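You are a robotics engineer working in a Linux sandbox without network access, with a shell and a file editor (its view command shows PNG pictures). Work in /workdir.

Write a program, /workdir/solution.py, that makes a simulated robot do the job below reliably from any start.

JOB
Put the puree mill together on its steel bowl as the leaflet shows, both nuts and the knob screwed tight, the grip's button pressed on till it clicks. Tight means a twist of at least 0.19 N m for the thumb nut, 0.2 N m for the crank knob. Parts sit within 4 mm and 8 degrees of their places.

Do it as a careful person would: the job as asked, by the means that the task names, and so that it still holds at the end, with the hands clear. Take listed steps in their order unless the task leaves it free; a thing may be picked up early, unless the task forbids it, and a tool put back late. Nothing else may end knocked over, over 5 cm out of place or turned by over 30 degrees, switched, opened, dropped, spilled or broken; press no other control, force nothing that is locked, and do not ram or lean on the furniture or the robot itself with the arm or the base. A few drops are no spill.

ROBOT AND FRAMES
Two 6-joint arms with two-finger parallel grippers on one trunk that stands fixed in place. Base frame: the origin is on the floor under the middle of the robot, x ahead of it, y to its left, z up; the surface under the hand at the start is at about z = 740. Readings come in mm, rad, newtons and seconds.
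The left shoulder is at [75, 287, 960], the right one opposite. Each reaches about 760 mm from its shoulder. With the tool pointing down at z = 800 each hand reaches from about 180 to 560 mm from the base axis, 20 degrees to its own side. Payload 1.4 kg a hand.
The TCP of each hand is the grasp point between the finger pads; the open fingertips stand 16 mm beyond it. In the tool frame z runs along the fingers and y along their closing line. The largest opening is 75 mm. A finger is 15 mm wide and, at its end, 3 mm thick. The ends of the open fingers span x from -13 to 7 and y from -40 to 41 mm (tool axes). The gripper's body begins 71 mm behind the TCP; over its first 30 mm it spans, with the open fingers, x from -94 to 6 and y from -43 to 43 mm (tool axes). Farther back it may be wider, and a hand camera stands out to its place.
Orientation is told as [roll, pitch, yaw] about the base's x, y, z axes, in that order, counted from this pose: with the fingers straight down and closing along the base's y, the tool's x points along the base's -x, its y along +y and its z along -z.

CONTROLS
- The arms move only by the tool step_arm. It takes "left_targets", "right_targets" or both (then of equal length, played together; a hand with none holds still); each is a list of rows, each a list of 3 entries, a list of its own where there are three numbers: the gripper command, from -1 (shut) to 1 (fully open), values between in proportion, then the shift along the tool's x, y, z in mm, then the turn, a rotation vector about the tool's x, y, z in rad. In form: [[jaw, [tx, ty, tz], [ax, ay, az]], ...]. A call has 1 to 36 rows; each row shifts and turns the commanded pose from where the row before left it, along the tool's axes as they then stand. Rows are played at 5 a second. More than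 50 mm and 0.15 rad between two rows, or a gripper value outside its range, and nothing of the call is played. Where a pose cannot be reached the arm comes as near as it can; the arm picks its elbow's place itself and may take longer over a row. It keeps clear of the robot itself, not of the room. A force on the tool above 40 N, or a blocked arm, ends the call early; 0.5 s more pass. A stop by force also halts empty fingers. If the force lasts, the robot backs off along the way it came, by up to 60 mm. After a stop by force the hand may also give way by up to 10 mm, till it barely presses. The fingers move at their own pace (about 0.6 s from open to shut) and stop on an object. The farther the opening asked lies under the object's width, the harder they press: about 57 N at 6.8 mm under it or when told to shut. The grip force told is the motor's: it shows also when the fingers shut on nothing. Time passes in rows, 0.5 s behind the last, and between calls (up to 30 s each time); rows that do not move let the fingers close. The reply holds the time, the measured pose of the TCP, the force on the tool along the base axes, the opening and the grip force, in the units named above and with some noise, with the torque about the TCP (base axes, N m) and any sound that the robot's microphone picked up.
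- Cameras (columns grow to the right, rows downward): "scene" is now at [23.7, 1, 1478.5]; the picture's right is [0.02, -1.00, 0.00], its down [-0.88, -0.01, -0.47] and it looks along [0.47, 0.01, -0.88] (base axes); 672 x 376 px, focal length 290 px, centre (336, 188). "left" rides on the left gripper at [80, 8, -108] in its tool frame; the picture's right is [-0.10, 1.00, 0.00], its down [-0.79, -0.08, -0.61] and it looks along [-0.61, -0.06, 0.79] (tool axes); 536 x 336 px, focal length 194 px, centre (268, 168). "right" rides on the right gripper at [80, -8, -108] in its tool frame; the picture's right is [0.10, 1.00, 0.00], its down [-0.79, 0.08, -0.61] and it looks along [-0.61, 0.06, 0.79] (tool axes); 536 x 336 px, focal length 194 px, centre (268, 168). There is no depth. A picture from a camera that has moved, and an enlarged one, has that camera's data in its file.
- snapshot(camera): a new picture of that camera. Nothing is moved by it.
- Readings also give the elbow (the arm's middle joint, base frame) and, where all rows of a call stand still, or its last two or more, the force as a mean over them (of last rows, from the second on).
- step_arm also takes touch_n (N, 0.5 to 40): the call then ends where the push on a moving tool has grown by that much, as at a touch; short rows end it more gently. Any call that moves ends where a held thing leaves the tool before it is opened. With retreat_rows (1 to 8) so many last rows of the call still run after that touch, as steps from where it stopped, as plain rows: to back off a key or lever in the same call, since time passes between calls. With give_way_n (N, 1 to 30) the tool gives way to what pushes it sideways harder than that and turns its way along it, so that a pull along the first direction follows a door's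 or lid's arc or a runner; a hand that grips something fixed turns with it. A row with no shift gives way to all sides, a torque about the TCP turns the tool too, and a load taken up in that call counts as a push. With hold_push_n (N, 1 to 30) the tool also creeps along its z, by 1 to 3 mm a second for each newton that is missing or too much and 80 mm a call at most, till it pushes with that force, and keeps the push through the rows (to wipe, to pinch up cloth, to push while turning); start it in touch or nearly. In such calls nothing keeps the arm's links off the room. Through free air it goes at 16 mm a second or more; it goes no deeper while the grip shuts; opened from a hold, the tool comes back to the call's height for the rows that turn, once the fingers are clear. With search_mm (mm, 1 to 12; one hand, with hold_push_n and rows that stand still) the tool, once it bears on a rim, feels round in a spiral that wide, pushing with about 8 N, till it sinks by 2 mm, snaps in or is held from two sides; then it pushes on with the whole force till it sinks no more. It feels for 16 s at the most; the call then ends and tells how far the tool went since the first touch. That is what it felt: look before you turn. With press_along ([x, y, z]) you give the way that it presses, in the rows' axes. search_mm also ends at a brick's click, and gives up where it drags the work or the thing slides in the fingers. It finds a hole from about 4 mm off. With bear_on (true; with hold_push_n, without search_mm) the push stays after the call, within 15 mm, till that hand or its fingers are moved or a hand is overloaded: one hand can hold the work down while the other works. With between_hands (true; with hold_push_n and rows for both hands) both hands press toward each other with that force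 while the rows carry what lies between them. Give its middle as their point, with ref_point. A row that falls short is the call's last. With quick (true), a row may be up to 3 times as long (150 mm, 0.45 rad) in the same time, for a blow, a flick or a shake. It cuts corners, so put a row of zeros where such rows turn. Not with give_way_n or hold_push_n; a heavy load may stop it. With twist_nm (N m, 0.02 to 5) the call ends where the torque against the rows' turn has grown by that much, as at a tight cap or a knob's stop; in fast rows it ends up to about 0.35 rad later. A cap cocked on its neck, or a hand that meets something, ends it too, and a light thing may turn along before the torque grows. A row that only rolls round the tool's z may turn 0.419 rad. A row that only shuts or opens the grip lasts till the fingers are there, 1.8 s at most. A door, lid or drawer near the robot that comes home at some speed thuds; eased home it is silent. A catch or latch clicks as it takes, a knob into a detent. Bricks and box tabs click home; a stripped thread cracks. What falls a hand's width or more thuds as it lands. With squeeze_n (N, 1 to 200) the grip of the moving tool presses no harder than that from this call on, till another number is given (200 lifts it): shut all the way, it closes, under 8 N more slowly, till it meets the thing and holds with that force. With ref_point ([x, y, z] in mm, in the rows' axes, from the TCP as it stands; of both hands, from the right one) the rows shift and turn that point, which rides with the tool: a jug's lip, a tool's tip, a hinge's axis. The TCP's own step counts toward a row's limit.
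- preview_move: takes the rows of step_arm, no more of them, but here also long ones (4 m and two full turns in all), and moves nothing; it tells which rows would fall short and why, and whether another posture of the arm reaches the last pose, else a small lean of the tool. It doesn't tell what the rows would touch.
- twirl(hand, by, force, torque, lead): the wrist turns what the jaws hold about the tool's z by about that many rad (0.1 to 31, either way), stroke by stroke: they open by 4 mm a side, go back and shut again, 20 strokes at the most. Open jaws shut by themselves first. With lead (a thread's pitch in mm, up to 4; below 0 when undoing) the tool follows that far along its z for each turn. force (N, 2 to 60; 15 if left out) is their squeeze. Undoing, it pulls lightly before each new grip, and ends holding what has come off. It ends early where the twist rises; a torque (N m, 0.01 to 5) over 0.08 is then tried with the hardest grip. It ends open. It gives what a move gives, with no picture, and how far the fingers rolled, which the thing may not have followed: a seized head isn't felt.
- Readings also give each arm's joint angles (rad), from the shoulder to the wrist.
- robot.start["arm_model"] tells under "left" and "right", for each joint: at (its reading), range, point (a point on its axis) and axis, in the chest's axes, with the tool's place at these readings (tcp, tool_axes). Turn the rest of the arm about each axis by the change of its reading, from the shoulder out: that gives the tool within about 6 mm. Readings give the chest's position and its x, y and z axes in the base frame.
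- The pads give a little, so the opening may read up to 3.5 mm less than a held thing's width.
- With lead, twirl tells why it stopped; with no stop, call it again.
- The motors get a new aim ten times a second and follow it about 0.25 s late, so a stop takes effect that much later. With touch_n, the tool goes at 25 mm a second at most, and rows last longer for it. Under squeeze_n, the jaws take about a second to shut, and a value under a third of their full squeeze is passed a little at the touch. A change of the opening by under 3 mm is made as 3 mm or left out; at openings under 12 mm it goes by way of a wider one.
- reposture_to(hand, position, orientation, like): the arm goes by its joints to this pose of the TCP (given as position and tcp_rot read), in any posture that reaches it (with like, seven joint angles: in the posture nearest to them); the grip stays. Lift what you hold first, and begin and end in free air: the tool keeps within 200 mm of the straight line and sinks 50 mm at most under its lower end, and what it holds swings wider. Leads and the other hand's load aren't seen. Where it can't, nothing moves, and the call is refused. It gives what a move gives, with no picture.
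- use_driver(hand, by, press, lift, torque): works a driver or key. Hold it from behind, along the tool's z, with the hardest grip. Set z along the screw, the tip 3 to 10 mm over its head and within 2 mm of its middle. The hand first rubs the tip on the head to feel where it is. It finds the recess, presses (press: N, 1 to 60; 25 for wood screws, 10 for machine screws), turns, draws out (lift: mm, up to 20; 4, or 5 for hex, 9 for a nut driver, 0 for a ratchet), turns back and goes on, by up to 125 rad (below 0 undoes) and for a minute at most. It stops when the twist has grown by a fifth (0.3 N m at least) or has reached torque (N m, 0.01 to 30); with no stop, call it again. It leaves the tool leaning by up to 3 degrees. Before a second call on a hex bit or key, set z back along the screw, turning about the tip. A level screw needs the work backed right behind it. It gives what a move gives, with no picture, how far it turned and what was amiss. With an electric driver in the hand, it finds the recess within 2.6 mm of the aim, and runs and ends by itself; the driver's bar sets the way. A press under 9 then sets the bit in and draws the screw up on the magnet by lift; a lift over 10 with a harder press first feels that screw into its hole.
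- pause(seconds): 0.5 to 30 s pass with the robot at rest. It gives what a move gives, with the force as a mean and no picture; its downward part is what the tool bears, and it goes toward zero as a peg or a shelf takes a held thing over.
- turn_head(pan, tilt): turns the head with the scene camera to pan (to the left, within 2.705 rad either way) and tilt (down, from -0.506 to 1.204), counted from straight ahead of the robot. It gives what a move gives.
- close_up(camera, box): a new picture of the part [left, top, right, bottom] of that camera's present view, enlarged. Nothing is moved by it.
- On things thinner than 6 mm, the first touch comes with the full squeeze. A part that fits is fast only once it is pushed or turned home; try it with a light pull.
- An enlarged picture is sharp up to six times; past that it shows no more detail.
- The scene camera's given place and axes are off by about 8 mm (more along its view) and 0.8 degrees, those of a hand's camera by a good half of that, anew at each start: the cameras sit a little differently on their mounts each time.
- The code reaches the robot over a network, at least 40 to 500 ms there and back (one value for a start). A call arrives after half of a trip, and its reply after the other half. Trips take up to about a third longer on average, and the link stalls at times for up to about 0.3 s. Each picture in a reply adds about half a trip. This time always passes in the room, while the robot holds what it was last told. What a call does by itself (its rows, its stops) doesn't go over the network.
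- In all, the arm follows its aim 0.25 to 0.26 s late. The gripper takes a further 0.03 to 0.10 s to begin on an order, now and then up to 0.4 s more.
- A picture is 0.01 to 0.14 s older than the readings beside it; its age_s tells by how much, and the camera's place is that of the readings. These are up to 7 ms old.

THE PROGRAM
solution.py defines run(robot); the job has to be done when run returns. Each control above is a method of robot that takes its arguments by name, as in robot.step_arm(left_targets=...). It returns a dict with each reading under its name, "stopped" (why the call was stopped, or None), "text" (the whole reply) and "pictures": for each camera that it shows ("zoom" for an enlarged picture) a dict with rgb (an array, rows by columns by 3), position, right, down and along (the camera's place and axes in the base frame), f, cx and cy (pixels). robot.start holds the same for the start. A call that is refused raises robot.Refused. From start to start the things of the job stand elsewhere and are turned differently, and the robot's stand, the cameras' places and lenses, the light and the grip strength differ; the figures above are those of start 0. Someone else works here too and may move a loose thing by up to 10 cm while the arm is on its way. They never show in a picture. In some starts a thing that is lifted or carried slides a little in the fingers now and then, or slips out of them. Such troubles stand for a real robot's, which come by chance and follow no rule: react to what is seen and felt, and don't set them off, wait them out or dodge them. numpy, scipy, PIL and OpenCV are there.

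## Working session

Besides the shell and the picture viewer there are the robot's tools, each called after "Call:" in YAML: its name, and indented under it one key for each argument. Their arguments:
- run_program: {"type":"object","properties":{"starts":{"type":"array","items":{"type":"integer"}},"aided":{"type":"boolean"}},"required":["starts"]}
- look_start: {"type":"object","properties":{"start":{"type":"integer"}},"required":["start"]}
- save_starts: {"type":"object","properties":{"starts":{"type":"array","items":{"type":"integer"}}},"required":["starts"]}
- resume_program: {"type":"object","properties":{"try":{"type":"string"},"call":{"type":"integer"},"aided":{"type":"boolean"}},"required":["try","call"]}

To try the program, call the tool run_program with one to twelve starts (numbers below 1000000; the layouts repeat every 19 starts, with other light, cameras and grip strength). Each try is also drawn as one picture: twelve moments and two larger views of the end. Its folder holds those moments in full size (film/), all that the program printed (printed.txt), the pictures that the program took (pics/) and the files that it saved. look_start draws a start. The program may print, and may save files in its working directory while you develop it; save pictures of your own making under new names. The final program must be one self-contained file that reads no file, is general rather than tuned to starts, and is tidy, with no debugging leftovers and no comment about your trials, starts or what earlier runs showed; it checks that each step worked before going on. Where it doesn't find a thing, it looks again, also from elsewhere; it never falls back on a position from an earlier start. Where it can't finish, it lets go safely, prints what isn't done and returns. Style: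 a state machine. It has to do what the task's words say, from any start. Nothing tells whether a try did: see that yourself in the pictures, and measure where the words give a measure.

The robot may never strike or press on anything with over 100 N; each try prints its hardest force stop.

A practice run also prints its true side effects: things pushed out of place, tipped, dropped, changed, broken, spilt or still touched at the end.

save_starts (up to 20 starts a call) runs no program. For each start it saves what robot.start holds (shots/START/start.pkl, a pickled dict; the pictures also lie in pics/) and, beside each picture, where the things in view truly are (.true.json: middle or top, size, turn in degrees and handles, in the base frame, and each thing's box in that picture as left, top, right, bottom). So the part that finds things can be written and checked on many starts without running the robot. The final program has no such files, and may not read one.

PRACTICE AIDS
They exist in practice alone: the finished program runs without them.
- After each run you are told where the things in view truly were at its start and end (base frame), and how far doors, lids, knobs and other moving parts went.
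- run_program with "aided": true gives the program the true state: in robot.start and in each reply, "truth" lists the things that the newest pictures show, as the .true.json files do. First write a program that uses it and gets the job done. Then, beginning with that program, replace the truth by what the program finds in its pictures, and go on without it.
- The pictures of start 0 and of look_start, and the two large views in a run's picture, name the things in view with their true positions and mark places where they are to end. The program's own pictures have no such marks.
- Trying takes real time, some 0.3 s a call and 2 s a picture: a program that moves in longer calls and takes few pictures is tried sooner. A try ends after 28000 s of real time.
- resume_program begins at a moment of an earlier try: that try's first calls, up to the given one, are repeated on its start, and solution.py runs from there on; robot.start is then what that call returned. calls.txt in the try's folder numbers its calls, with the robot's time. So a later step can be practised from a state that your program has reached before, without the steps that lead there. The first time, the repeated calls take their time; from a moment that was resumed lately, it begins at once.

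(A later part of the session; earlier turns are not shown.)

```bash
cd /workdir && cat src/50_arm.py src/60_bench.py
```

```text
# ---------------------------------------------------------------- the arms

class Kinematics:
    """Closed-form joint angles of an arm, from the model that the robot gives."""

    STIFFNESS = np.array([80, 80, 80, 11.5, 15, 10]) * 1e3

    def __init__(self, model, chest):
        points, axes = np.array(model["point"]) + chest, np.array(model["axis"])
        tool = frame(np.array(model["tool_axes"]).T, np.array(model["tcp"]) + chest)
        self.limits = np.array(model["range"])[[0, 1, 3, 4, 5, 6]]
        self.base = points[0] * (1, 1, 0)
        wrist = points[6] + axes[6] * ((points[5] - points[6]) @ axes[6])
        self.wrist_in_tool = apply(inverse(tool), wrist)
        outward = np.cross(axes[1], UP)
        chain = [complex((p - self.base) @ outward, p[2]) for p in (points[1], points[3], points[4], wrist)]
        self.shoulder = chain[0]
        self.lengths = np.abs(np.diff(chain))
        self.signs = np.sign([axes[0, 2], -1, -1, -1, axes[5] @ outward, axes[6] @ tool[:3, 2]])
        self.zero = np.zeros(6)
        self.zero = np.array(model["at"])[[0, 1, 3, 4, 5, 6]] - self.solve(tool)[0]

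    def solve(self, pose):
        """Joint angles, points on the joints' axes and those axes; None where the arm is too short."""
        wrist = apply(pose, self.wrist_in_tool)
        azimuth = bearing(wrist - self.base)
        outward, across = heading(azimuth), heading(azimuth + np.pi / 2)
        along = pose[:3, 2]
        pitch = np.arctan2(along @ outward, -along[2]) - np.pi / 2
        upper, fore, neck = self.lengths
        knuckle = complex((wrist - self.base) @ outward, wrist[2]) - neck * np.exp(1j * pitch)
        line = knuckle - self.shoulder
        cosine = (abs(line) ** 2 + upper ** 2 - fore ** 2) / (2 * abs(line) * upper)
        if abs(cosine) >= 1:
            return None
        raised = np.angle(line) + np.arccos(cosine)
        elbow = self.shoulder + upper * np.exp(1j * raised)
        slope = np.angle(knuckle - elbow)
        swing_axis = unit(np.cross(along, across))
        roll = np.arctan2(-pose[:3, 1] @ swing_axis, pose[:3, 0] @ swing_axis)
        angles = [azimuth, raised, slope - raised, pitch - slope, np.arcsin(along @ across), wrapped(roll + np.pi)]
        points = [self.base + outward * p.real + UP * p.imag for p in (self.shoulder, elbow, knuckle)]
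        return (self.zero + self.signs * angles, np.array([self.base, *points, wrist, wrist]),
                np.array([UP, across, across, across, swing_axis, along]))

    def joint_axes(self, pose):
        """Points on the joints' axes and those axes, at the pose or as near to it as the arm gets."""
        while (solved := self.solve(pose)) is None:
            pose = shifted(pose, 0.05 * (self.base + (300, 0, 900) - pose[:3, 3]))
        return solved[1:]

    def give(self, pose, point, load):
        """The change of the pose as the soft joints bend under a load that pulls down at the point."""
        points, axes = self.joint_axes(pose)
        bends = -load * np.cross(axes, point - points)[:, 2] / self.STIFFNESS
        return bends @ np.hstack([np.cross(axes, pose[:3, 3] - points), axes])

    def roll(self, pose):
        """How far the hand is turned from looking straight away from the shoulder."""
        return wrapped(yaw_of(pose[:3, :3] @ TOOL_DOWN) - bearing(pose[:3, 3] - self.base))

    def to_polar(self, pose):
        """The pose as numbers that can be blended without winding the wrist up."""
        offset, level = pose[:3, 3] - self.base, pose[:3, :3] @ TOOL_DOWN
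        return np.r_[norm(offset[:2]), bearing(offset), offset[2], self.roll(pose), rotvec_of(turn(-UP * yaw_of(level)) @ level)]

    def from_polar(self, polar):
        radius, azimuth, z, roll, *tilt = polar
        return frame(turn(UP * (azimuth + roll)) @ turn(tilt) @ TOOL_DOWN, self.base + radius * heading(azimuth) + z * UP)

    def sweep(self, start, end):
        """Poses about 20 mm apart on an arc round the shoulder."""
        first, last = self.to_polar(start), self.to_polar(end)
        count = int(norm((last - first) * (1, max(first[0], last[0]), 1, 120, 120, 120, 0)) / 20) + 1
        return [self.from_polar(polar) for polar in np.linspace(first, last, count + 1)[1:]]

    def balls(self, pose):
        """The wrist and the forearm as rows of x, y, z and radius."""
        solved = self.solve(pose)
        if solved is None:
            return np.array([[*apply(pose, self.wrist_in_tool), 90]])
        (_, _, elbow, knuckle, wrist, _), axes = solved[1:]
        outward = axes[4] * np.sign(axes[4] @ (np.cross(axes[1], UP) + UP))
        centres = [*np.linspace(elbow, knuckle, 6), wrist, wrist + 55 * outward]
        return np.column_stack([centres, np.full(len(centres), 45)])

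    def slack(self, pose):
        """How far the joints stay from their limits at this pose; below 0 it is out of reach."""
        solved = self.solve(pose)
        if solved is None:
            return -1.0
        stretch = self.lengths[:2].sum() - norm(solved[1][3] - solved[1][1])
        return min(np.min(solved[0] - self.limits[:, 0]), np.min(self.limits[:, 1] - solved[0]), (stretch - 6) / 60)


class PoseError:
    """Learns how the hand's true pose differs from the pose that its motors read."""

    NOISE = np.array([1.0, 1.0, 1.0, 0.004, 0.004, 0.004])

    def __init__(self, kinematics):
        self.kinematics = kinematics
        self.samples = []
        self.weights = None

    def basis(self, read):
        """Columns: the change of pose that each likely cause would bring, at its likely size."""
        points, axes = self.kinematics.joint_axes(read)
        none, columns = np.zeros(3), []
        for sweep, axis in zip(np.cross(axes, read[:3, 3] - points), axes):
            columns += [0.015 * np.r_[sweep, axis], 0.04 * np.r_[none, axis], 3e-5 * sweep[2] * np.r_[sweep, axis]]
        for axis in (*np.eye(3), *read[:3, :3].T, axes[1], np.cross(axes[1], UP), axes[4]):
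            columns += [np.r_[4 * axis, none], np.r_[none, 0.004 * axis]]
        for axis in axes[3:5]:
            columns.append(np.r_[2 * np.cross(axis, read[:3, 0]), none])
        return np.array(columns).T

    def learn(self, read, true):
        self.samples = [s for s in self.samples if self.nearness(s[0], read) < 0.95]
        self.samples.append((read, self.basis(read), change_between(read, true)))
        rows = np.vstack([basis / self.NOISE[:, None] for _, basis, _ in self.samples])
        values = np.concatenate([error / self.NOISE for _, _, error in self.samples])
        self.weights = np.linalg.solve(rows.T @ rows + np.eye(rows.shape[1]), rows.T @ values)

    @staticmethod
    def nearness(one, other):
        change = change_between(one, other)
        return np.exp(-(norm(change[:3]) / 200) ** 2 - (norm(change[3:]) / 1.0) ** 2)

    def at(self, read):
        if not self.samples:
            return np.zeros(6)
        last, basis, error = self.samples[-1]
        return self.basis(read) @ self.weights + self.nearness(last, read) * (error - basis @ self.weights)

    def true_pose(self, read):
        return nudged(read, self.at(read))

    def read_pose(self, true):
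        read = true
        for _ in range(3):
            read = nudged(true, -self.at(read))
        return read


def tremble(row):
    return heading(1.5 * row) + 1.3 * np.sin(1.5 * row + 1) * UP


class Arm:
    """One arm with its gripper and camera, moved by true poses."""

    def __init__(self, robot, side):
        self.robot, self.side = robot, side
        self.reply = robot.start
        self.kinematics = Kinematics(robot.start["arm_model"][side], robot.start["chest position"])
        self.error = PoseError(self.kinematics)
        self.command = self.read
        self.opening = FULL_OPENING
        self.sag = np.zeros(6)
        self.held = self.hold = None
        self.load = 0.0
        self.mount = inverse(self.read) @ View(robot.start["pictures"][side]).told_pose

    def reading(self, name):
        return np.array(self.reply[f"{self.side}_{name}"])

    @property
    def read(self):
        rotation = Rotation.from_euler("xyz", self.reading("tcp_rot")).as_matrix()
        return frame(rotation @ TOOL_DOWN, self.reading("position"))

    @property
    def pose(self):
        return self.error.true_pose(self.read)

    @property
    def bodies(self):
        pose = self.pose
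        return [(PALM, pose)] + [(shape, pose @ place) for shape, place in fingers_at(self.reading("gripper_width"))]

    def balls(self, pose, opening):
        hand = hand_balls(int(np.ceil(opening)))
        return np.vstack([np.column_stack([apply(pose, hand[:, :3]), hand[:, 3]]), self.kinematics.balls(pose)])

    def loaded_balls(self, pose):
        balls = [self.balls(pose, max(self.opening, self.reading("gripper_width")))]
        if self.held:
            balls.append(self.held.balls(pose @ self.hold))
        return np.vstack(balls)

    def droop(self, pose):
        return self.kinematics.give(pose, (pose @ self.hold)[:3, 3], self.load) if self.load else np.zeros(6)

    def slack(self, pose):
        return self.kinematics.slack(nudged(pose, -self.error.at(pose) - self.droop(pose)))

    def within_reach(self, pose):
        """The pose, drawn in and leant toward the shoulder as far as it has to be."""
        inward = unit((self.kinematics.base - pose[:3, 3]) * (1, 1, 0))
        poses = (nudged(pose, steps * np.r_[8 * inward, 2 * DEG * np.cross(UP, inward)]) for steps in range(25))
        return next((nearer for nearer in poses if self.slack(nearer) > 0.05), pose)

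    def command_for(self, pose):
        return nudged(self.error.read_pose(pose), -self.sag - self.droop(pose))

    def rows_through(self, commands, pace, spin=0.13):
        """Rows that lead the commanded pose through the given ones, and the pose after each row."""
        rows, poses, last = [], [], self.command
        jaw = float(np.clip(2 * self.opening / FULL_OPENING - 1, -1, 1))
        for command in commands:
            change = change_between(last, command)
            count = int(max(1, np.ceil(norm(change[:3]) / pace), np.ceil(norm(change[3:]) / spin)))
            for _ in range(count):
                back = last[:3, :3].T
                rows.append([jaw, (back @ change[:3] / count).tolist(), (back @ change[3:] / count).tolist()])
                last = nudged(last, change / count)
                poses.append(last)
        return rows, poses

    def play(self, commands, pace=40.0, spin=0.13, **options):
        """Leads the commanded pose through the given ones; returns whether a twist that was asked for stopped it."""
        rows, poses = self.rows_through(commands, pace, spin)
        for first in range(0, len(rows), 36):
            self.reply = self.robot.step_arm(**{f"{self.side}_targets": rows[first:first + 36]}, **options)
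            self.command = poses[first:first + 36][-1]
            stopped = self.reply["stopped"]
            if stopped or "out of reach" in self.reply["text"]:
                self.command = self.read
                if not (stopped and "twist_nm" in options):
                    raise Setback(f"the {self.side} arm stopped: {stopped or 'out of reach'}")
                return True
        return False

    def set_jaws(self, opening):
        self.opening = opening
        self.play([self.command])

    def grips(self, width):
        return abs(self.reading("gripper_width") + 1 - width) < 2.5 and self.reading("gripper_force") > 8

    def move(self, *poses, **options):
        return self.play([self.command_for(pose) for pose in poses], **options)

    def shake_to(self, *poses, **options):
        """Ends a move with a fading tremble, which frees the joints from their friction."""
        commands = [self.command_for(pose) for pose in poses]
        self.play(commands + [shifted(commands[-1], (4 - row / 4) * tremble(row)) for row in range(17)], **options)
        news = change_between(self.command, self.read) - self.droop(self.read) - self.sag
        self.sag = self.sag + news * np.interp(norm(news[:3]), (2.5, 7), (0.55, 0.9))

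    def look(self, table):
        """A picture from the hand; where it shows enough table, the hand's true pose is learnt."""
        view = View(self.robot.snapshot(camera=self.side)["pictures"][self.side], self.pose @ self.mount)
        view.matched = (self.error.samples and table.locate(view, 14)) or table.locate(view, 60)
        if view.matched:
            self.error.learn(self.read, view.pose @ inverse(self.mount))
        return view

    def find_fingers(self, wide):
        """Corrects the camera's place on the hand by where it sees the fingers."""
        fingers = fingers_at(self.reading("gripper_width"))
        rough = Fit(fingers, wide.pose @ inverse(self.mount), [wide], (7, 5, 8, 0, 0, 0))
        tips = np.vstack([apply(rough.pose @ place, shape.points[shape.points[:, 2] > -15]) for shape, place in fingers])
        fine = Fit(fingers, rough.pose, [close_up(self.robot, self.side, wide, tips), wide], (2, 2, 2, 0.003, 0.003, 0.003))
        trace("fingers", self.side, change_between(self.mount, inverse(fine.pose) @ wide.pose), fine.score)
        if fine.score > 0.6:
            self.mount = inverse(fine.pose) @ wide.pose


def close_up(robot, camera, wide, points, border=6.0):
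    """An enlarged picture of the part of a wide view that holds the points."""
    pixels = wide.project(points)
    low, high = pixels.min(axis=0) - border, pixels.max(axis=0) + border
    size = np.ceil(wide.size * np.clip(np.max((high - low) / wide.size), 1 / 6, 0.9))
    corner = np.clip(np.round((low + high - size) / 2), 0, wide.size - size)
    box = [int(v) for v in (*corner, *(corner + size))]
    return View(robot.close_up(camera=camera, box=box)["pictures"]["zoom"], wide.pose)


# ---------------------------------------------------------------- the bench: what is where, and how to get there

CRUISE_Z = TABLE_Z + 135


def room(balls, bodies):
    """The least gap between the balls and the bodies or the trunk, counted up to 40 mm."""
    centres, radii = balls[:, :3], balls[:, 3]
    gap = 40.0
    for shape, pose in (*bodies, TRUNK):
        near = norm(centres - pose[:3, 3]) - radii < shape.reach + gap
        if near.any():
            gap = min(gap, np.min(clearance(centres[near], [(shape, pose)]) - radii[near]))
    return gap


def gap_between(balls, others):
    return np.min(cdist(balls[:, :3], others[:, :3]) - balls[:, 3:] - others[:, 3])


def park_pose(arm):
    return tool_pose((120, 530 * SIDES[arm.side], 1000), 70 * DEG * SIDES[arm.side])


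class Bench:
    """The robot's picture of the table and the things on it."""

    def __init__(self, robot):
        self.robot = robot
        self.arms = [Arm(robot, side) for side in SIDES]
        self.things = make_things()
        self.parts = [self.things[name] for name in STACK]
        self.scene = self.tiles = self.table = self.top = None

    def other(self, arm):
        return self.arms[arm is self.arms[0]]

    def standing(self, *left_out):
        carried = [arm.held for arm in self.arms]
        return [thing for thing in self.things.values() if thing.pose is not None and thing not in (*left_out, *carried)]

    def bodies(self, *left_out):
        return [thing.body for thing in self.standing(*left_out)]

    @property
    def mill(self):
        return [part for part in self.parts if part.mounted]

    @property
    def next_part(self):
        return next((part for part in self.parts if not part.mounted), None)

    # ------------------------------------------------------------ calibration

    def picture_scene(self):
        picture = self.robot.snapshot(camera="scene")["pictures"]["scene"]
        self.scene = View(picture, self.scene and self.scene.pose)
        self.tiles = [close_up(self.robot, "scene", self.scene,
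                               [(x + dx, y + dy, TABLE_Z) for dx in (0, 300) for dy in (0, 460)], border=2)
                      for x in (150, 450) for y in (-690, -230, 230)]

    def map_table(self):
        """Maps the table from the scene camera and levels that map by pictures from the hands, which it returns."""
        for arm in self.arms:
            arm.move(tool_pose((260, 400 * SIDES[arm.side], 1000)), park_pose(arm))
        self.robot.turn_head(pan=0.0, tilt=1.05)
        self.picture_scene()
        self.table = TableMap(self.tiles)
        sights = []
        for arm in self.arms:
            for y, yaw in ((420, 10 * DEG), (200, -20 * DEG)):
                arm.move(tool_pose((380, y * SIDES[arm.side], 930), yaw * SIDES[arm.side]))
                view = arm.look(self.table)
                arm.find_fingers(view)
                if view.matched:
                    sights.append((arm, arm.read, view, self.scene.project(view.matched[1])))
            arm.move(tool_pose((260, 400 * SIDES[arm.side], 1000)))
        if not sights:
            raise Setback("the hands' cameras don't recognise the table")

        def misses(x):
            scene_pose = nudged(self.scene.pose, np.r_[0, 0, 0, x[:2], 0])
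            return np.concatenate([(view.project(self.scene.on_level(pixels, pose=scene_pose), nudged(view.pose, change))
                                    - view.matched[0]).ravel()
                                   for (_, _, view, pixels), change in zip(sights, x[2:].reshape(-1, 6))])

        x = least_squares(misses, np.zeros(2 + 6 * len(sights)), x_scale="jac").x
        for (_, _, view, _), change in zip(sights, x[2:].reshape(-1, 6)):
            view.pose = nudged(view.pose, change)
        for view in (*self.tiles, self.scene):
            view.pose = nudged(view.pose, np.r_[0, 0, 0, x[:2], 0])
        return sights

    def adjust_map(self, sights):
        """Scales the map by the sizes of the large parts and shifts it to agree with the arms' readings."""
        overview = Overview(self.scene, self.tiles)
        large = [self.things[name] for name in ("leaflet", "hopper", "bar", "bowl", "disc")]
        self.take_stock(overview, large)
        fits = [self.fit(part, overview.views_of(part.points()), (8, 8, 12, 0, 0, 0.01))
                for part in large[1:] if part.pose is not None]
        for thing in self.things.values():
            thing.pose = None
        if len(fits) < 2:
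            raise Setback("the mill's large parts are not in view")
        shrink = np.median([fit.change[2] for fit in fits]) / (self.scene.pose[2, 3] - TABLE_Z)
        foot = np.r_[self.scene.pose[:2, 3], TABLE_Z]
        offset = np.mean([read - view.pose @ inverse(arm.mount) for arm, read, view, _ in sights], axis=0)[:3, 3]
        for view in (self.scene, *self.tiles, *(view for _, _, view, _ in sights)):
            view.pose = shifted(view.pose, shrink * (foot - view.pose[:3, 3]) + offset * (1, 1, 0))
        self.table = TableMap(self.tiles)
        for arm in self.arms:
            arm.error = PoseError(arm.kinematics)
        for arm, read, view, _ in sights:
            arm.error.learn(read, view.pose @ inverse(arm.mount))

    # ------------------------------------------------------------ finding

    def take_stock(self, overview, things):
        """Finds the things anew; one that is hidden from this camera stays where it was last seen."""
        former = {thing: thing.pose for thing in things}
        for body in (TRUNK, *self.bodies(*things)):
            overview.account_for(*body)
        for thing in things:
            thing.pose = self.find_bar(overview) if thing.name == "bar" else overview.find(thing)
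            if thing.pose is None and former[thing] is not None and overview.hides(thing, former[thing]):
                thing.pose = former[thing]
            if thing.pose is not None:
                overview.account_for(*thing.body)
        left, right = self.things["left nut"], self.things["right nut"]
        if all(nut.pose is not None and not (nut.mounted or nut.perched) for nut in (left, right)):
            right.pose, left.pose = sorted((left.pose, right.pose), key=lambda pose: pose[1, 3])

    def find_bar(self, overview):
        """The bar lies on its rest at first, and later maybe on the table."""
        bar, rest = self.things["bar"], self.things["rest"]
        pose = overview.find(bar, TABLE_Z + REST_HEIGHT)
        if pose is not None and rest.pose is None:
            rest.pose = shifted(pose, -REST_HEIGHT * UP)
            overview.account_for(*rest.body)
        return pose if pose is not None and clearance([pose[:3, 3]], [rest.body])[0] < 20 else overview.find(bar)

    def survey(self):
        """Finds all that lies on the table in the last pictures of the scene."""
        overview = Overview(self.scene, self.tiles)
        self.top = overview.top
        if self.mill:
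            self.find_mill(overview)
        self.take_stock(overview, [thing for thing in self.things.values() if thing.name != "rest"
                                   and (not (thing.mounted or thing.perched) if thing in self.parts else thing.pose is None)])

    def fit_mill(self, views, spread):
        base = self.mill[0].pose
        return Fit([(part.shape, inverse(base) @ part.pose) for part in self.mill], base, views, spread,
                   self.in_the_way(*self.mill))

    def find_mill(self, overview):
        points = np.vstack([part.points() for part in self.mill])
        for views, reach, swing in ((overview.views_of(points), 6, 0.05), (overview.tiles, 55, 0.25)):
            fit = self.fit_mill(views, (reach, reach, 0, 0, 0, swing * (len(self.mill) > 1)))
            if self.mill[0].matches(fit):
                for part in self.mill:
                    part.pose = fit.pose @ inverse(fit.guess) @ part.pose
                return

    # ------------------------------------------------------------ measuring

    def close_ups(self, arms, points):
        return [close_up(self.robot, arm.side, arm.look(self.table), points, border=9) for arm in arms]

    def in_the_way(self, *left_out):
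        bodies = self.bodies(*left_out)
        for arm in self.arms:
            bodies += arm.bodies
            if arm.held and arm.held not in left_out:
                bodies.append((arm.held.shape, arm.pose @ arm.hold))
        return bodies

    def fit(self, part, views, spread):
        spread = np.multiply(spread, (1, 1, 1, 1, 1, part.period > 0))
        return Fit([(part.shape, np.eye(4))], part.pose, views, spread, self.in_the_way(part))

    def measure(self, part, views, *spreads):
        """Corrects the part's pose, trying the wider spreads if the match is poor; returns whether it was seen."""
        fits = []
        for spread in spreads:
            if not fits or fits[-1].score < 0.5:
                fits.append(self.fit(part, views, spread))
        fit = max(fits, key=lambda one: one.score - 0.04 * fits.index(one))
        if not part.matches(fit):
            return False
        if part.mounted:
            for other in self.mill:
                rides = other.host == part.name
                other.pose = (fit.pose @ inverse(fit.guess) @ other.pose if rides
                              else shifted(other.pose, (fit.pose - fit.guess)[:3, 3] * (1, 1, 0)))
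        part.pose = fit.pose
        return True

    def measure_hold(self, arm, views):
        """Corrects how the held part lies between the fingers; returns whether it was seen."""
        part, pads = arm.held, frame(position=(0, 0, 10))
        swivel = 0.04 if part.name in ("hopper", "crank", "paddle") else 0.012
        for spread in ((2.2, 0.7, 2.2, 0.012, 0.05, swivel), (6, 1, 6, 0.015, 0.15, 2 * swivel)):
            fit = Fit([(part.shape, inverse(pads) @ arm.hold)], arm.pose @ pads, views, spread, self.in_the_way(part))
            if fit.score > 0.45:
                break
        if part.matches(fit):
            arm.hold = inverse(arm.pose) @ fit.pose @ inverse(pads) @ arm.hold
        return part.matches(fit)

    def locate_hand(self, arm):
        """Learns the hand's true pose from the table or, where it sees too little of that, from the mill."""
        view = arm.look(self.table)
        if not view.matched and len(self.mill) > 1:
            fit = self.fit_mill([view], (4, 4, 4, 0, 0, 0))
            if fit.seen > 200 and fit.score > 0.3:
                arm.error.learn(arm.read, fit.guess @ inverse(fit.pose) @ arm.pose)

    # ------------------------------------------------------------ moving

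    def room_on_the_way(self, arm, pose):
        balls, other = arm.loaded_balls(pose), self.other(arm)
        return min(room(balls, self.bodies()), gap_between(balls, other.balls(other.read, other.opening)) - 10,
                   np.min(balls[:, 2] - balls[:, 3]) - TABLE_Z)

    def route(self, arm, goal):
        """Poses that lead up, over and down to the goal with room to spare, or None."""
        start, kinematics = arm.pose, arm.kinematics
        ends = [(pose[:2, 3], min(self.room_on_the_way(arm, pose) - 2, 3)) for pose in (start, goal)]

        def through(*corners):
            return [pose for a, b in zip(corners, corners[1:]) if not np.allclose(a, b) for pose in kinematics.sweep(a, b)]

        def free(*corners):
            return all(self.room_on_the_way(arm, pose) > min(16, *(gap + 0.3 * max(norm(pose[:2, 3] - end) - 5, 0)
                                                                    for end, gap in ends))
                       and arm.slack(pose) > 0 for pose in through(*corners)[::-1])

        def climbs(pose, level):
            tops = (shifted(pose, rise * UP) for rise in np.arange(level - pose[2, 3], 0, -10))
            top = next((top for top in tops if arm.slack(top) > 0.05), pose)
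            radius, azimuth, _, *turned = kinematics.to_polar(pose)
            for back, swerve in ((0, 0), (90, 0), (180, 0), (40, 0.2), (40, -0.2)):
                polar = (max(radius - back, 125), azimuth + swerve, level, *turned)
                corners = (pose, top, arm.within_reach(kinematics.from_polar(polar)))
                if free(*corners):
                    yield corners

        if (min(start[2, 3], goal[2, 3]) > CRUISE_Z or norm(start[:2, 3] - goal[:2, 3]) < 30) and free(start, goal):
            return through(start, goal)[::-2][::-1] or [goal]
        for level in max(start[2, 3], goal[2, 3], CRUISE_Z) + np.arange(0, 220, 35):
            ups, downs = [], []
            for up, down in itertools.zip_longest(climbs(start, level), climbs(goal, level)):
                ups, downs = ups + [up] * bool(up), downs + [down] * bool(down)
                if ups and downs and free(ups[-1][-1], downs[-1][-1]):
                    return through(*ups[-1], *downs[-1][::-1])[::-2][::-1]
        return None

    def make_way(self, arm, *poses):
        """Parks the other arm if it is near any of these poses."""
        other = self.other(arm)
        if any(gap_between(arm.loaded_balls(pose), other.balls(other.pose, other.opening)) < 15 for pose in poses):
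            self.park(other)

    def travel(self, arm, goal, shake=False):
        self.make_way(arm, goal)
        poses = self.route(arm, goal)
        if poses is None:
            self.park(self.other(arm))
            poses = self.route(arm, goal)
        if poses is None:
            raise Setback(f"the {arm.side} arm finds no free way")
        (arm.shake_to if shake else arm.move)(*poses, pace=45)

    def park(self, arm):
        if norm(arm.pose[:3, 3] - park_pose(arm)[:3, 3]) > 50:
            poses = None if arm.held else self.route(arm, park_pose(arm))
            if poses is None:
                raise Setback(f"the {arm.side} arm cannot get out of the way")
            arm.move(*poses, pace=45)

    def settle(self, arm, goal, tolerance):
        """Brings the hand to a goal close by, as judged by its camera."""
        for attempt in range(3):
            arm.shake_to(goal)
            self.locate_hand(arm)
            miss = change_between(goal, arm.pose)
            trace("settle", miss)
            if norm(miss * (1, 1, 0.5, 40, 40, 40)) < tolerance + 0.7 * attempt:
                return


def trace(*words):
    print(*words)
```

```bash
cd /workdir && cat src/45_census.py src/70_plan.py
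```

```text
# ---------------------------------------------------------------- finding things on the table

class Overview:
    """What one camera shows on the table, from a wide picture and enlarged tiles of it."""

    CELL = 2

    def __init__(self, wide, tiles):
        self.wide, self.tiles, self.eye = wide, tiles, wide.pose[:3, 3]
        rgb, covered = wide.from_above(TableMap.CORNER, TableMap.SHAPE)
        for tile in tiles:
            sharp, inside = tile.from_above(TableMap.CORNER, TableMap.SHAPE)
            rgb[inside] = sharp[inside]
        logs = log_colours(rgb)[::self.CELL, ::self.CELL]
        self.green = covered[::self.CELL, ::self.CELL] & (greenness(logs) > 0.07) & (logs[..., 1] > logs[..., 0])
        patches = ndimage.label(ndimage.binary_opening(ndimage.median_filter(self.green, 3), iterations=3))[0]
        bare = patches == 1 + np.argmax(np.bincount(patches.ravel(), minlength=2)[1:])
        self.top = np.zeros(bare.shape, np.uint8)
        if bare.any():
            cv2.fillConvexPoly(self.top, cv2.convexHull(cv2.findNonZero(bare.astype(np.uint8))), 1)
        self.colours = self.sort_colours(logs, bare)
        self.unexplained = cv2.erode(self.top, np.ones((11, 11), np.uint8))
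        self.bodies = []

    @staticmethod
    def sort_colours(logs, bare):
        """A mask for each colour, judged against the table's own colour nearby."""
        sums = np.dstack([logs, np.ones(bare.shape, np.float32)]) * bare[..., None]
        sums = cv2.blur(sums, (91, 91)) + 0.05 * cv2.blur(sums, (401, 401))
        table = sums[..., :3] / (sums[..., 3:] + 1e-9)
        light = (logs - table).mean(axis=2)
        warm, yellow = -np.moveaxis(np.diff(logs - table), 2, 0)
        neutral = (warm - yellow > 0.13) & (warm < 0.3) & (yellow < 0)
        return {"white": neutral & (light > 0.1), "steel": neutral & (light > -0.6), "black": neutral & (light < -0.5),
                "red": (warm > 0.7) & (yellow < 0.4), "brass": (warm > 0.2) & (yellow > 0.5),
                "wood": (np.abs(warm - 0.42) < 0.15) & (np.abs(yellow - 0.23) < 0.15)}

    def outline(self, points):
        """The polygon of cells, as columns and rows, that a body with these points hides."""
        drop = np.maximum(self.eye[2] - points[:, 2:], 30)
        spots = self.eye + (points - self.eye) * (self.eye[2] - TABLE_Z) / drop
        return cv2.convexHull(np.round((spots[:, :2] - TableMap.CORNER)[:, ::-1] / self.CELL).astype(np.int32))[:, 0]

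    def account_for(self, shape, pose):
        self.bodies.append((shape, pose))
        outline = self.outline(apply(pose, shape.points))
        cv2.polylines(cv2.fillConvexPoly(self.unexplained, outline, 0), [outline], True, 0, 2)

    def hides(self, part, pose):
        others = [body for body in self.bodies if norm(body[1][:3, 3] - pose[:3, 3]) > 15]
        return in_sight(part.points(pose), self.eye, others, 2).mean() < 0.8

    def match_outline(self, part, pose, evidence, box, area):
        """Shifts the pose to where the part's outline covers most evidence in the box; returns score and pose."""
        outline = self.outline(apply(pose, part.face))
        low = outline.min(axis=0) - 4
        size = (outline.max(axis=0) + 5 - low)[::-1]
        inside = cv2.fillConvexPoly(np.zeros(size, np.float32), outline - low, 1)
        band = cv2.dilate(inside, None, iterations=4) - cv2.dilate(inside, None)
        first = np.maximum([span.start for span in box] - size // 2, 0)
        last = [span.stop for span in box] + size // 2
        scores = cv2.filter2D(evidence[first[0]:last[0], first[1]:last[1]], -1,
                              inside / area - 0.5 * band / band.sum(), borderType=cv2.BORDER_CONSTANT)
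        cells = first + np.unravel_index(scores.argmax(), scores.shape) - low[::-1] - size // 2
        scale = self.CELL * (1 - part.face[:, 2].min() / (self.eye[2] - TABLE_Z))
        return scores.max(), shifted(pose, np.r_[scale * cells, 0])

    def likely_poses(self, part, z):
        """Where the part may stand, going by its colour and outline; the likeliest first."""
        own = self.colours[part.colour] & (self.unexplained > 0)
        evidence = np.pad(own.astype(np.float32) - self.green, (0, 150))
        found = []
        for box in ndimage.find_objects(ndimage.label(ndimage.binary_closing(own, iterations=2))[0]):
            pose = upright(*(TableMap.CORNER + [self.CELL * (span.start + span.stop) / 2 for span in box]), z)
            area = cv2.contourArea(self.outline(apply(pose, part.face))) + 20
            if own[box].sum() < 0.06 * area:
                continue
            for yaws in np.arange(0, part.period or 0.1, 15 * DEG), np.linspace(-1, 1, 7) * 9 * DEG:
                score, pose = max((self.match_outline(part, pose @ spun(yaw), evidence, box, area)
                                   for yaw in yaws), key=lambda match: match[0])
            found.append((score, pose))
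        found.sort(key=lambda match: -match[0])
        poses = []
        for score, pose in found:
            if score > 0.5 * found[0][0] and all(norm(pose[:2, 3] - other[:2, 3]) > part.radius for other in poses):
                poses.append(pose)
        trace("likely", part.name, [round(float(score), 2) for score, _ in found[:4]])
        return poses[:3]

    def views_of(self, points):
        shares = [tile.shows(tile.project(points), 5).mean() for tile in self.tiles]
        if max(shares) == 1:
            return [self.tiles[np.argmax(shares)]]
        return [tile for tile, share in zip(self.tiles, shares) if share > 0.1] if sum(shares) > 0.8 else [self.wide]

    def find(self, part, z=TABLE_Z):
        """The pose at which the part stands on the table, or None."""
        middle = frame(position=(-24 if part.name == "crank" else 0, 0, 0))
        reach = 1.5 + 0.04 * part.radius
        spread = (reach, reach, 0, 0, 0, part.period * (0.25 if part.period > np.pi else 0.03))
        fits = [Fit([(part.shape, middle)], pose @ inverse(middle), self.views_of(part.points(pose)), spread, self.bodies)
                for pose in self.likely_poses(part, z)]
        trace("find", part.name, [(round(float(fit.score), 2), fit.seen) for fit in fits])
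        fits = [fit for fit in fits if part.matches(fit)]
        return max(fits, key=lambda fit: fit.score).pose @ middle if fits else None


# ---------------------------------------------------------------- planning

LIFT = 25.0
Transfer = collections.namedtuple("Transfer", "cost arm part grasp goal")


class Plan:
    """Where the mill is built, so that both arms reach it upright, and how each part gets there."""

    LEANS = np.array([0, 12, 24, -12, -24, 36, 46]) * DEG
    KEEP_OUT = (86, 116)

    def __init__(self, bench):
        self.bench = bench
        self.costs = {}
        self.station = None
        free = self.free_radii([thing for thing in bench.standing() if thing not in bench.parts])
        spots = [(x, y) for x in range(300, 421, 10) for y in range(-130, 131, 10) if free(x, y) > 76]
        for spot in sorted(spots, key=self.station_cost):
            self.station = upright(*spot)
            if all(self.can_screw(part) for part in bench.parts if part.threaded):
                return
        raise Setback("there is no place to build the mill")

    def free_radii(self, things):
        """A function that tells how far a spot is from these things and from the table's edges."""
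        free = self.bench.top.copy()
        for thing in things:
            cells = (thing.points()[:, :2] - TableMap.CORNER) / Overview.CELL
            cv2.fillConvexPoly(free, cv2.convexHull(cells[:, ::-1].astype(np.int32)), 0)
        radii = Overview.CELL * cv2.distanceTransform(free, cv2.DIST_L2, 5)
        return lambda x, y: radii[tuple(((x, y) - TableMap.CORNER) // Overview.CELL)]

    def distances(self, spot):
        return [norm(arm.kinematics.base[:2] - spot) for arm in self.bench.arms]

    def blocks(self, part, spot):
        offsets = (part.points()[:, :2] - spot) / self.KEEP_OUT
        return part.name != "bowl" and not part.perched and norm(offsets).min() < 1

    def station_cost(self, spot):
        near, far = sorted(self.distances(spot))
        blockers = [part for part in self.bench.parts if part.pose is not None and self.blocks(part, spot)]
        knob = self.bench.things["knob"].pose
        hand_over = knob is not None and (knob[1, 3] > 0) != (spot[1] > 0)
        return sum(0.7 + part.radius / 40 for part in blockers) + 1.5 * hand_over + (max(near - 385, 0) / 20) ** 2 \
            + (max(far - 410, 0) / 35) ** 2 + (max(330 - spot[0], 0) / 20) ** 2

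    # ------------------------------------------------------------ places on the mill

    def fitters(self, part):
        """The arms that may put the part on."""
        if part.name == "knob":
            return [self.bench.arms[np.argmin(self.distances(self.station[:2, 3] - (0, 1)))]]
        return [arm for arm in self.bench.arms if not part.threaded or part.name.startswith(arm.side)]

    def expected(self, part):
        return part.pose if part.mounted else self.seat(part)

    def seat(self, part):
        """Where the part belongs.  The studs point sideways, the crank toward the arm that will hold it."""
        if part.host is None:
            return self.station
        host = self.expected(self.bench.things[part.host])
        holder = self.bench.other(*self.fitters(self.bench.things["knob"]))
        crank = bearing(holder.kinematics.base - self.station[:3, 3])
        yaw = {"hopper": np.pi / 2, "paddle": crank + np.pi / 2,
               "crank": crank + wrapped(yaw_of(host) - crank, np.pi / 2)}.get(part.name, yaw_of(host))
        return upright(*apply(host, part.place), yaw)

    def bodies_before(self, part):
        """The mill and the other things, as they will stand when it is the part's turn."""
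        earlier = self.bench.parts[:self.bench.parts.index(part)]
        return [(one.shape, self.expected(one)) for one in earlier], self.bench.bodies(part, *earlier)

    def brace(self, part):
        """The pose and width of the other hand's grip that keeps the work from turning with a threaded part."""
        if part.name == "knob":
            return self.expected(self.bench.things["crank"]) @ pinch((44, 0, 5), np.pi, 80 * DEG), 22
        hopper = self.expected(self.bench.things["hopper"]) @ spun(bearing(part.place))
        return hopper @ backed(tool_pose((-88, 0, 59), 0, 42 * DEG), 14), 30

    def turning(self, arm, part, seat, roll):
        """The tool's pose round a threaded part."""
        return pinch(seat[:3, 3] + part.tip_z * UP, bearing(seat[:3, 3] - arm.kinematics.base) + roll, 0)

    def stroke(self, part):
        """The rolls between which the hand can turn a threaded part without meeting anything."""
        (arm,), seat, (brace, width) = self.fitters(part), self.seat(part), self.brace(part)
        holder, bodies = self.bench.other(arm).balls(brace, width), sum(self.bodies_before(part), [])
        rolls = np.linspace(-1.8, 1.8, 25)

        def free(roll):
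            pose = self.turning(arm, part, seat, roll)
            balls = arm.balls(pose, part.span)
            return arm.slack(shifted(pose, part.hover * UP)) > 0.08 and min(room(balls, bodies), gap_between(balls, holder)) > 3

        run = max((list(run) for is_free, run in itertools.groupby(rolls, free) if is_free), key=len, default=[0])
        return run[0], run[-1]

    def can_screw(self, part):
        holder, (brace, width) = self.bench.other(*self.fitters(part)), self.brace(part)
        return all(holder.slack(pose) > 0.1 and room(holder.balls(pose, width), []) > 12
                   for pose in (brace, backed(brace, 40))) and np.ptp(self.stroke(part)) > 1.5

    def watch_poses(self, arm, poses):
        """From where the arm can watch the mill while the other one goes through these poses; the nearest first."""
        point, worker = self.expected(self.bench.parts[0])[:3, 3] + 150 * UP, self.bench.other(arm)
        taken = np.vstack([worker.loaded_balls(pose) for pose in poses])
        for distance, aside in itertools.product(range(335, 460, 30), (0, 25)):
            yaw = bearing(point - arm.kinematics.base) - aside * DEG * SIDES[arm.side]
            pose = tool_pose((0, 0, 0), yaw, 42 * DEG)
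            eye = point + distance * unit(0.42 * UP - heading(yaw))
            pose = shifted(pose, eye - apply(pose, arm.mount[:3, 3]))
            balls = arm.balls(pose, FULL_OPENING)
            if arm.slack(pose) > 0.12 and min(room(balls, self.bench.bodies()), gap_between(balls, taken)) > 30:
                yield pose

    # ------------------------------------------------------------ grasps

    def hand_cost(self, arm, part, pose, grasp, mounting=False):
        """How awkward it is to grasp the part at this pose and to lift it; infinite if it can't be done.

        A part that is to be mounted later has to leave some room for where the mill will truly stand by then.
        """
        tool = pose @ grasp
        key = (arm.side, part.name, mounting, *np.round(tool, 2).ravel(), round(yaw_of(pose) * part.period, 1))
        if key not in self.costs:
            rise = LIFT if on_table(pose) else part.hover
            doubt = mounting and on_table(pose) and part is not self.bench.next_part
            way = [tool, part.approach(tool), shifted(tool, rise * UP)]
            slack = min(arm.kinematics.slack(step) for step in way)
            gap = 0.0
            if slack > -0.2:
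                give = arm.kinematics.give(tool, pose[:3, 3], part.weight)
                slack = min(arm.slack(step) for step in (*way[:2], nudged(way[2], -give))) - 0.03 * doubt
            if slack > 0.07:
                mill, others = self.bodies_before(part) if mounting else ([], self.bench.bodies(part))
                hands = [arm.balls(step, part.span) for step in way[:2]]
                balls = np.vstack([*hands, part.balls(shifted(pose, rise * UP))])
                swept = np.vstack([balls + (0, 0, up, 0) for up in range(0, 140, 15)])
                gap = min(room(swept, mill) - 10 * doubt, room(swept, others) - doubt, room(np.vstack(hands), []) - 8 - doubt,
                          room(hands[0], [(part.shape, pose)]) + 3)
            self.costs[key] = 0.5 * max(9 - gap, 0) + 12 * max(0.25 - slack, 0) if gap > 3.5 else np.inf
        return self.costs[key]

    def transfer(self, part, start, arms, goals, mounting=False):
        """The best way to bring the part from start to one of the goals, which come with costs; or None."""
        precise = mounting and part.host is not None
        leans = self.LEANS[:1 if part.threaded else 4] if precise else self.LEANS
        options = []
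        for arm, lean in itertools.product(arms, leans):
            roll, liked = arm.kinematics.roll, -0.6 * SIDES[arm.side] * precise
            for grasp in part.grasps(lean):
                if arm.kinematics.slack(start @ grasp) > -0.2:
                    cost = 5 * abs(lean) + roll(start @ grasp) ** 2
                    options += [Transfer(cost + extra + (1 + precise) * (roll(goal @ grasp) - liked) ** 2, arm, part, grasp, goal)
                                for extra, goal in goals]
        best = Transfer(25, *[None] * 4)
        for option in sorted(options, key=lambda one: one.cost):
            cost, arm, _, grasp, goal = option
            if cost >= best.cost:
                break
            for pose in (start, goal):
                if cost < best.cost:
                    cost += self.hand_cost(arm, part, pose, grasp, mounting)
            if cost < best.cost:
                best = option._replace(cost=cost)
        return best if best.arm else None

    def mounting(self, part, start):
        if part.name == "paddle":
            turns = [(4 * (quarter > 0), quarter * np.pi / 2) for quarter in range(4)]
        else:
            turns = [(0, yaw) for yaw in np.arange(0, 6.2, part.period or ALL_ROUND[1])]
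        seat = self.seat(part)
        return self.transfer(part, start, self.fitters(part), [(extra, seat @ spun(yaw)) for extra, yaw in turns], True)

    def free_spots(self, part, wish, keep_out):
        """Some spots, well apart, where the part can be put down; the nearest to the wish first."""
        free = self.free_radii(self.bench.standing(part))
        spots = [np.array((x, y)) for x in range(230, 600, 15) for y in range(-630, 631, 15)
                 if free(x, y) > part.radius + 24 and norm(self.station[:2, 3] - (x, y)) > keep_out]
        chosen = []
        for spot in sorted(spots, key=lambda one: norm(one - wish) - min(free(*one) - part.radius, 50)):
            if len(chosen) < 10 and all(norm(spot - other) > 45 for other in chosen):
                chosen.append(spot)
                yield spot

    def aside(self, arm, part):
        return self.free_spots(part, arm.kinematics.base[:2] + (340, 0), max(self.KEEP_OUT) + part.radius + 20)

    def relocation(self, part):
        """A move to where the part can be fetched from later, if need be into the other arm's reach; or None."""
        for arm in sorted(self.bench.arms, key=lambda one: (one not in self.fitters(part),
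                                                            norm(one.kinematics.base - part.pose[:3, 3]))):
            if not self.transfer(part, part.pose, [arm], [(0, part.pose)]):
                continue
            final = arm in self.fitters(part)
            for spot in self.aside(arm, part) if final else self.free_spots(part, (300, -40 * SIDES[arm.side]), 0):
                goals = []
                for goal in (upright(*spot, yaw=yaw) for yaw in ALL_ROUND[::2]):
                    if part.period or not goals:
                        onward = self.mounting(part, goal) if final else self.transfer(part, goal, self.fitters(part), [(0, goal)])
                    goals.append((onward.cost / 2 if onward else np.inf, goal))
                move = self.transfer(part, part.pose, [arm], goals)
                if move:
                    return move
        return None

    def next_transfer(self):
        """A move that clears the station or brings a part within reach, else the next mounting; and which it is."""
        self.costs.clear()
        loose = [part for part in self.bench.parts if not part.mounted]
        known = [part for part in loose if part.pose is not None]
        blockers = [part for part in known if not self.bench.mill and self.blocks(part, self.station[:2, 3])]
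        stranded = (part for part in known if part not in blockers and not self.mounting(part, part.pose))
        for part in itertools.chain(blockers, stranded):
            if move := self.relocation(part):
                return move, False
        if blockers:
            raise Setback(f"the {blockers[0].name} is in the way")
        if move := self.mounting(loose[0], loose[0].pose):
            return move, True
        raise Setback(f"the {loose[0].name} cannot be reached")
```

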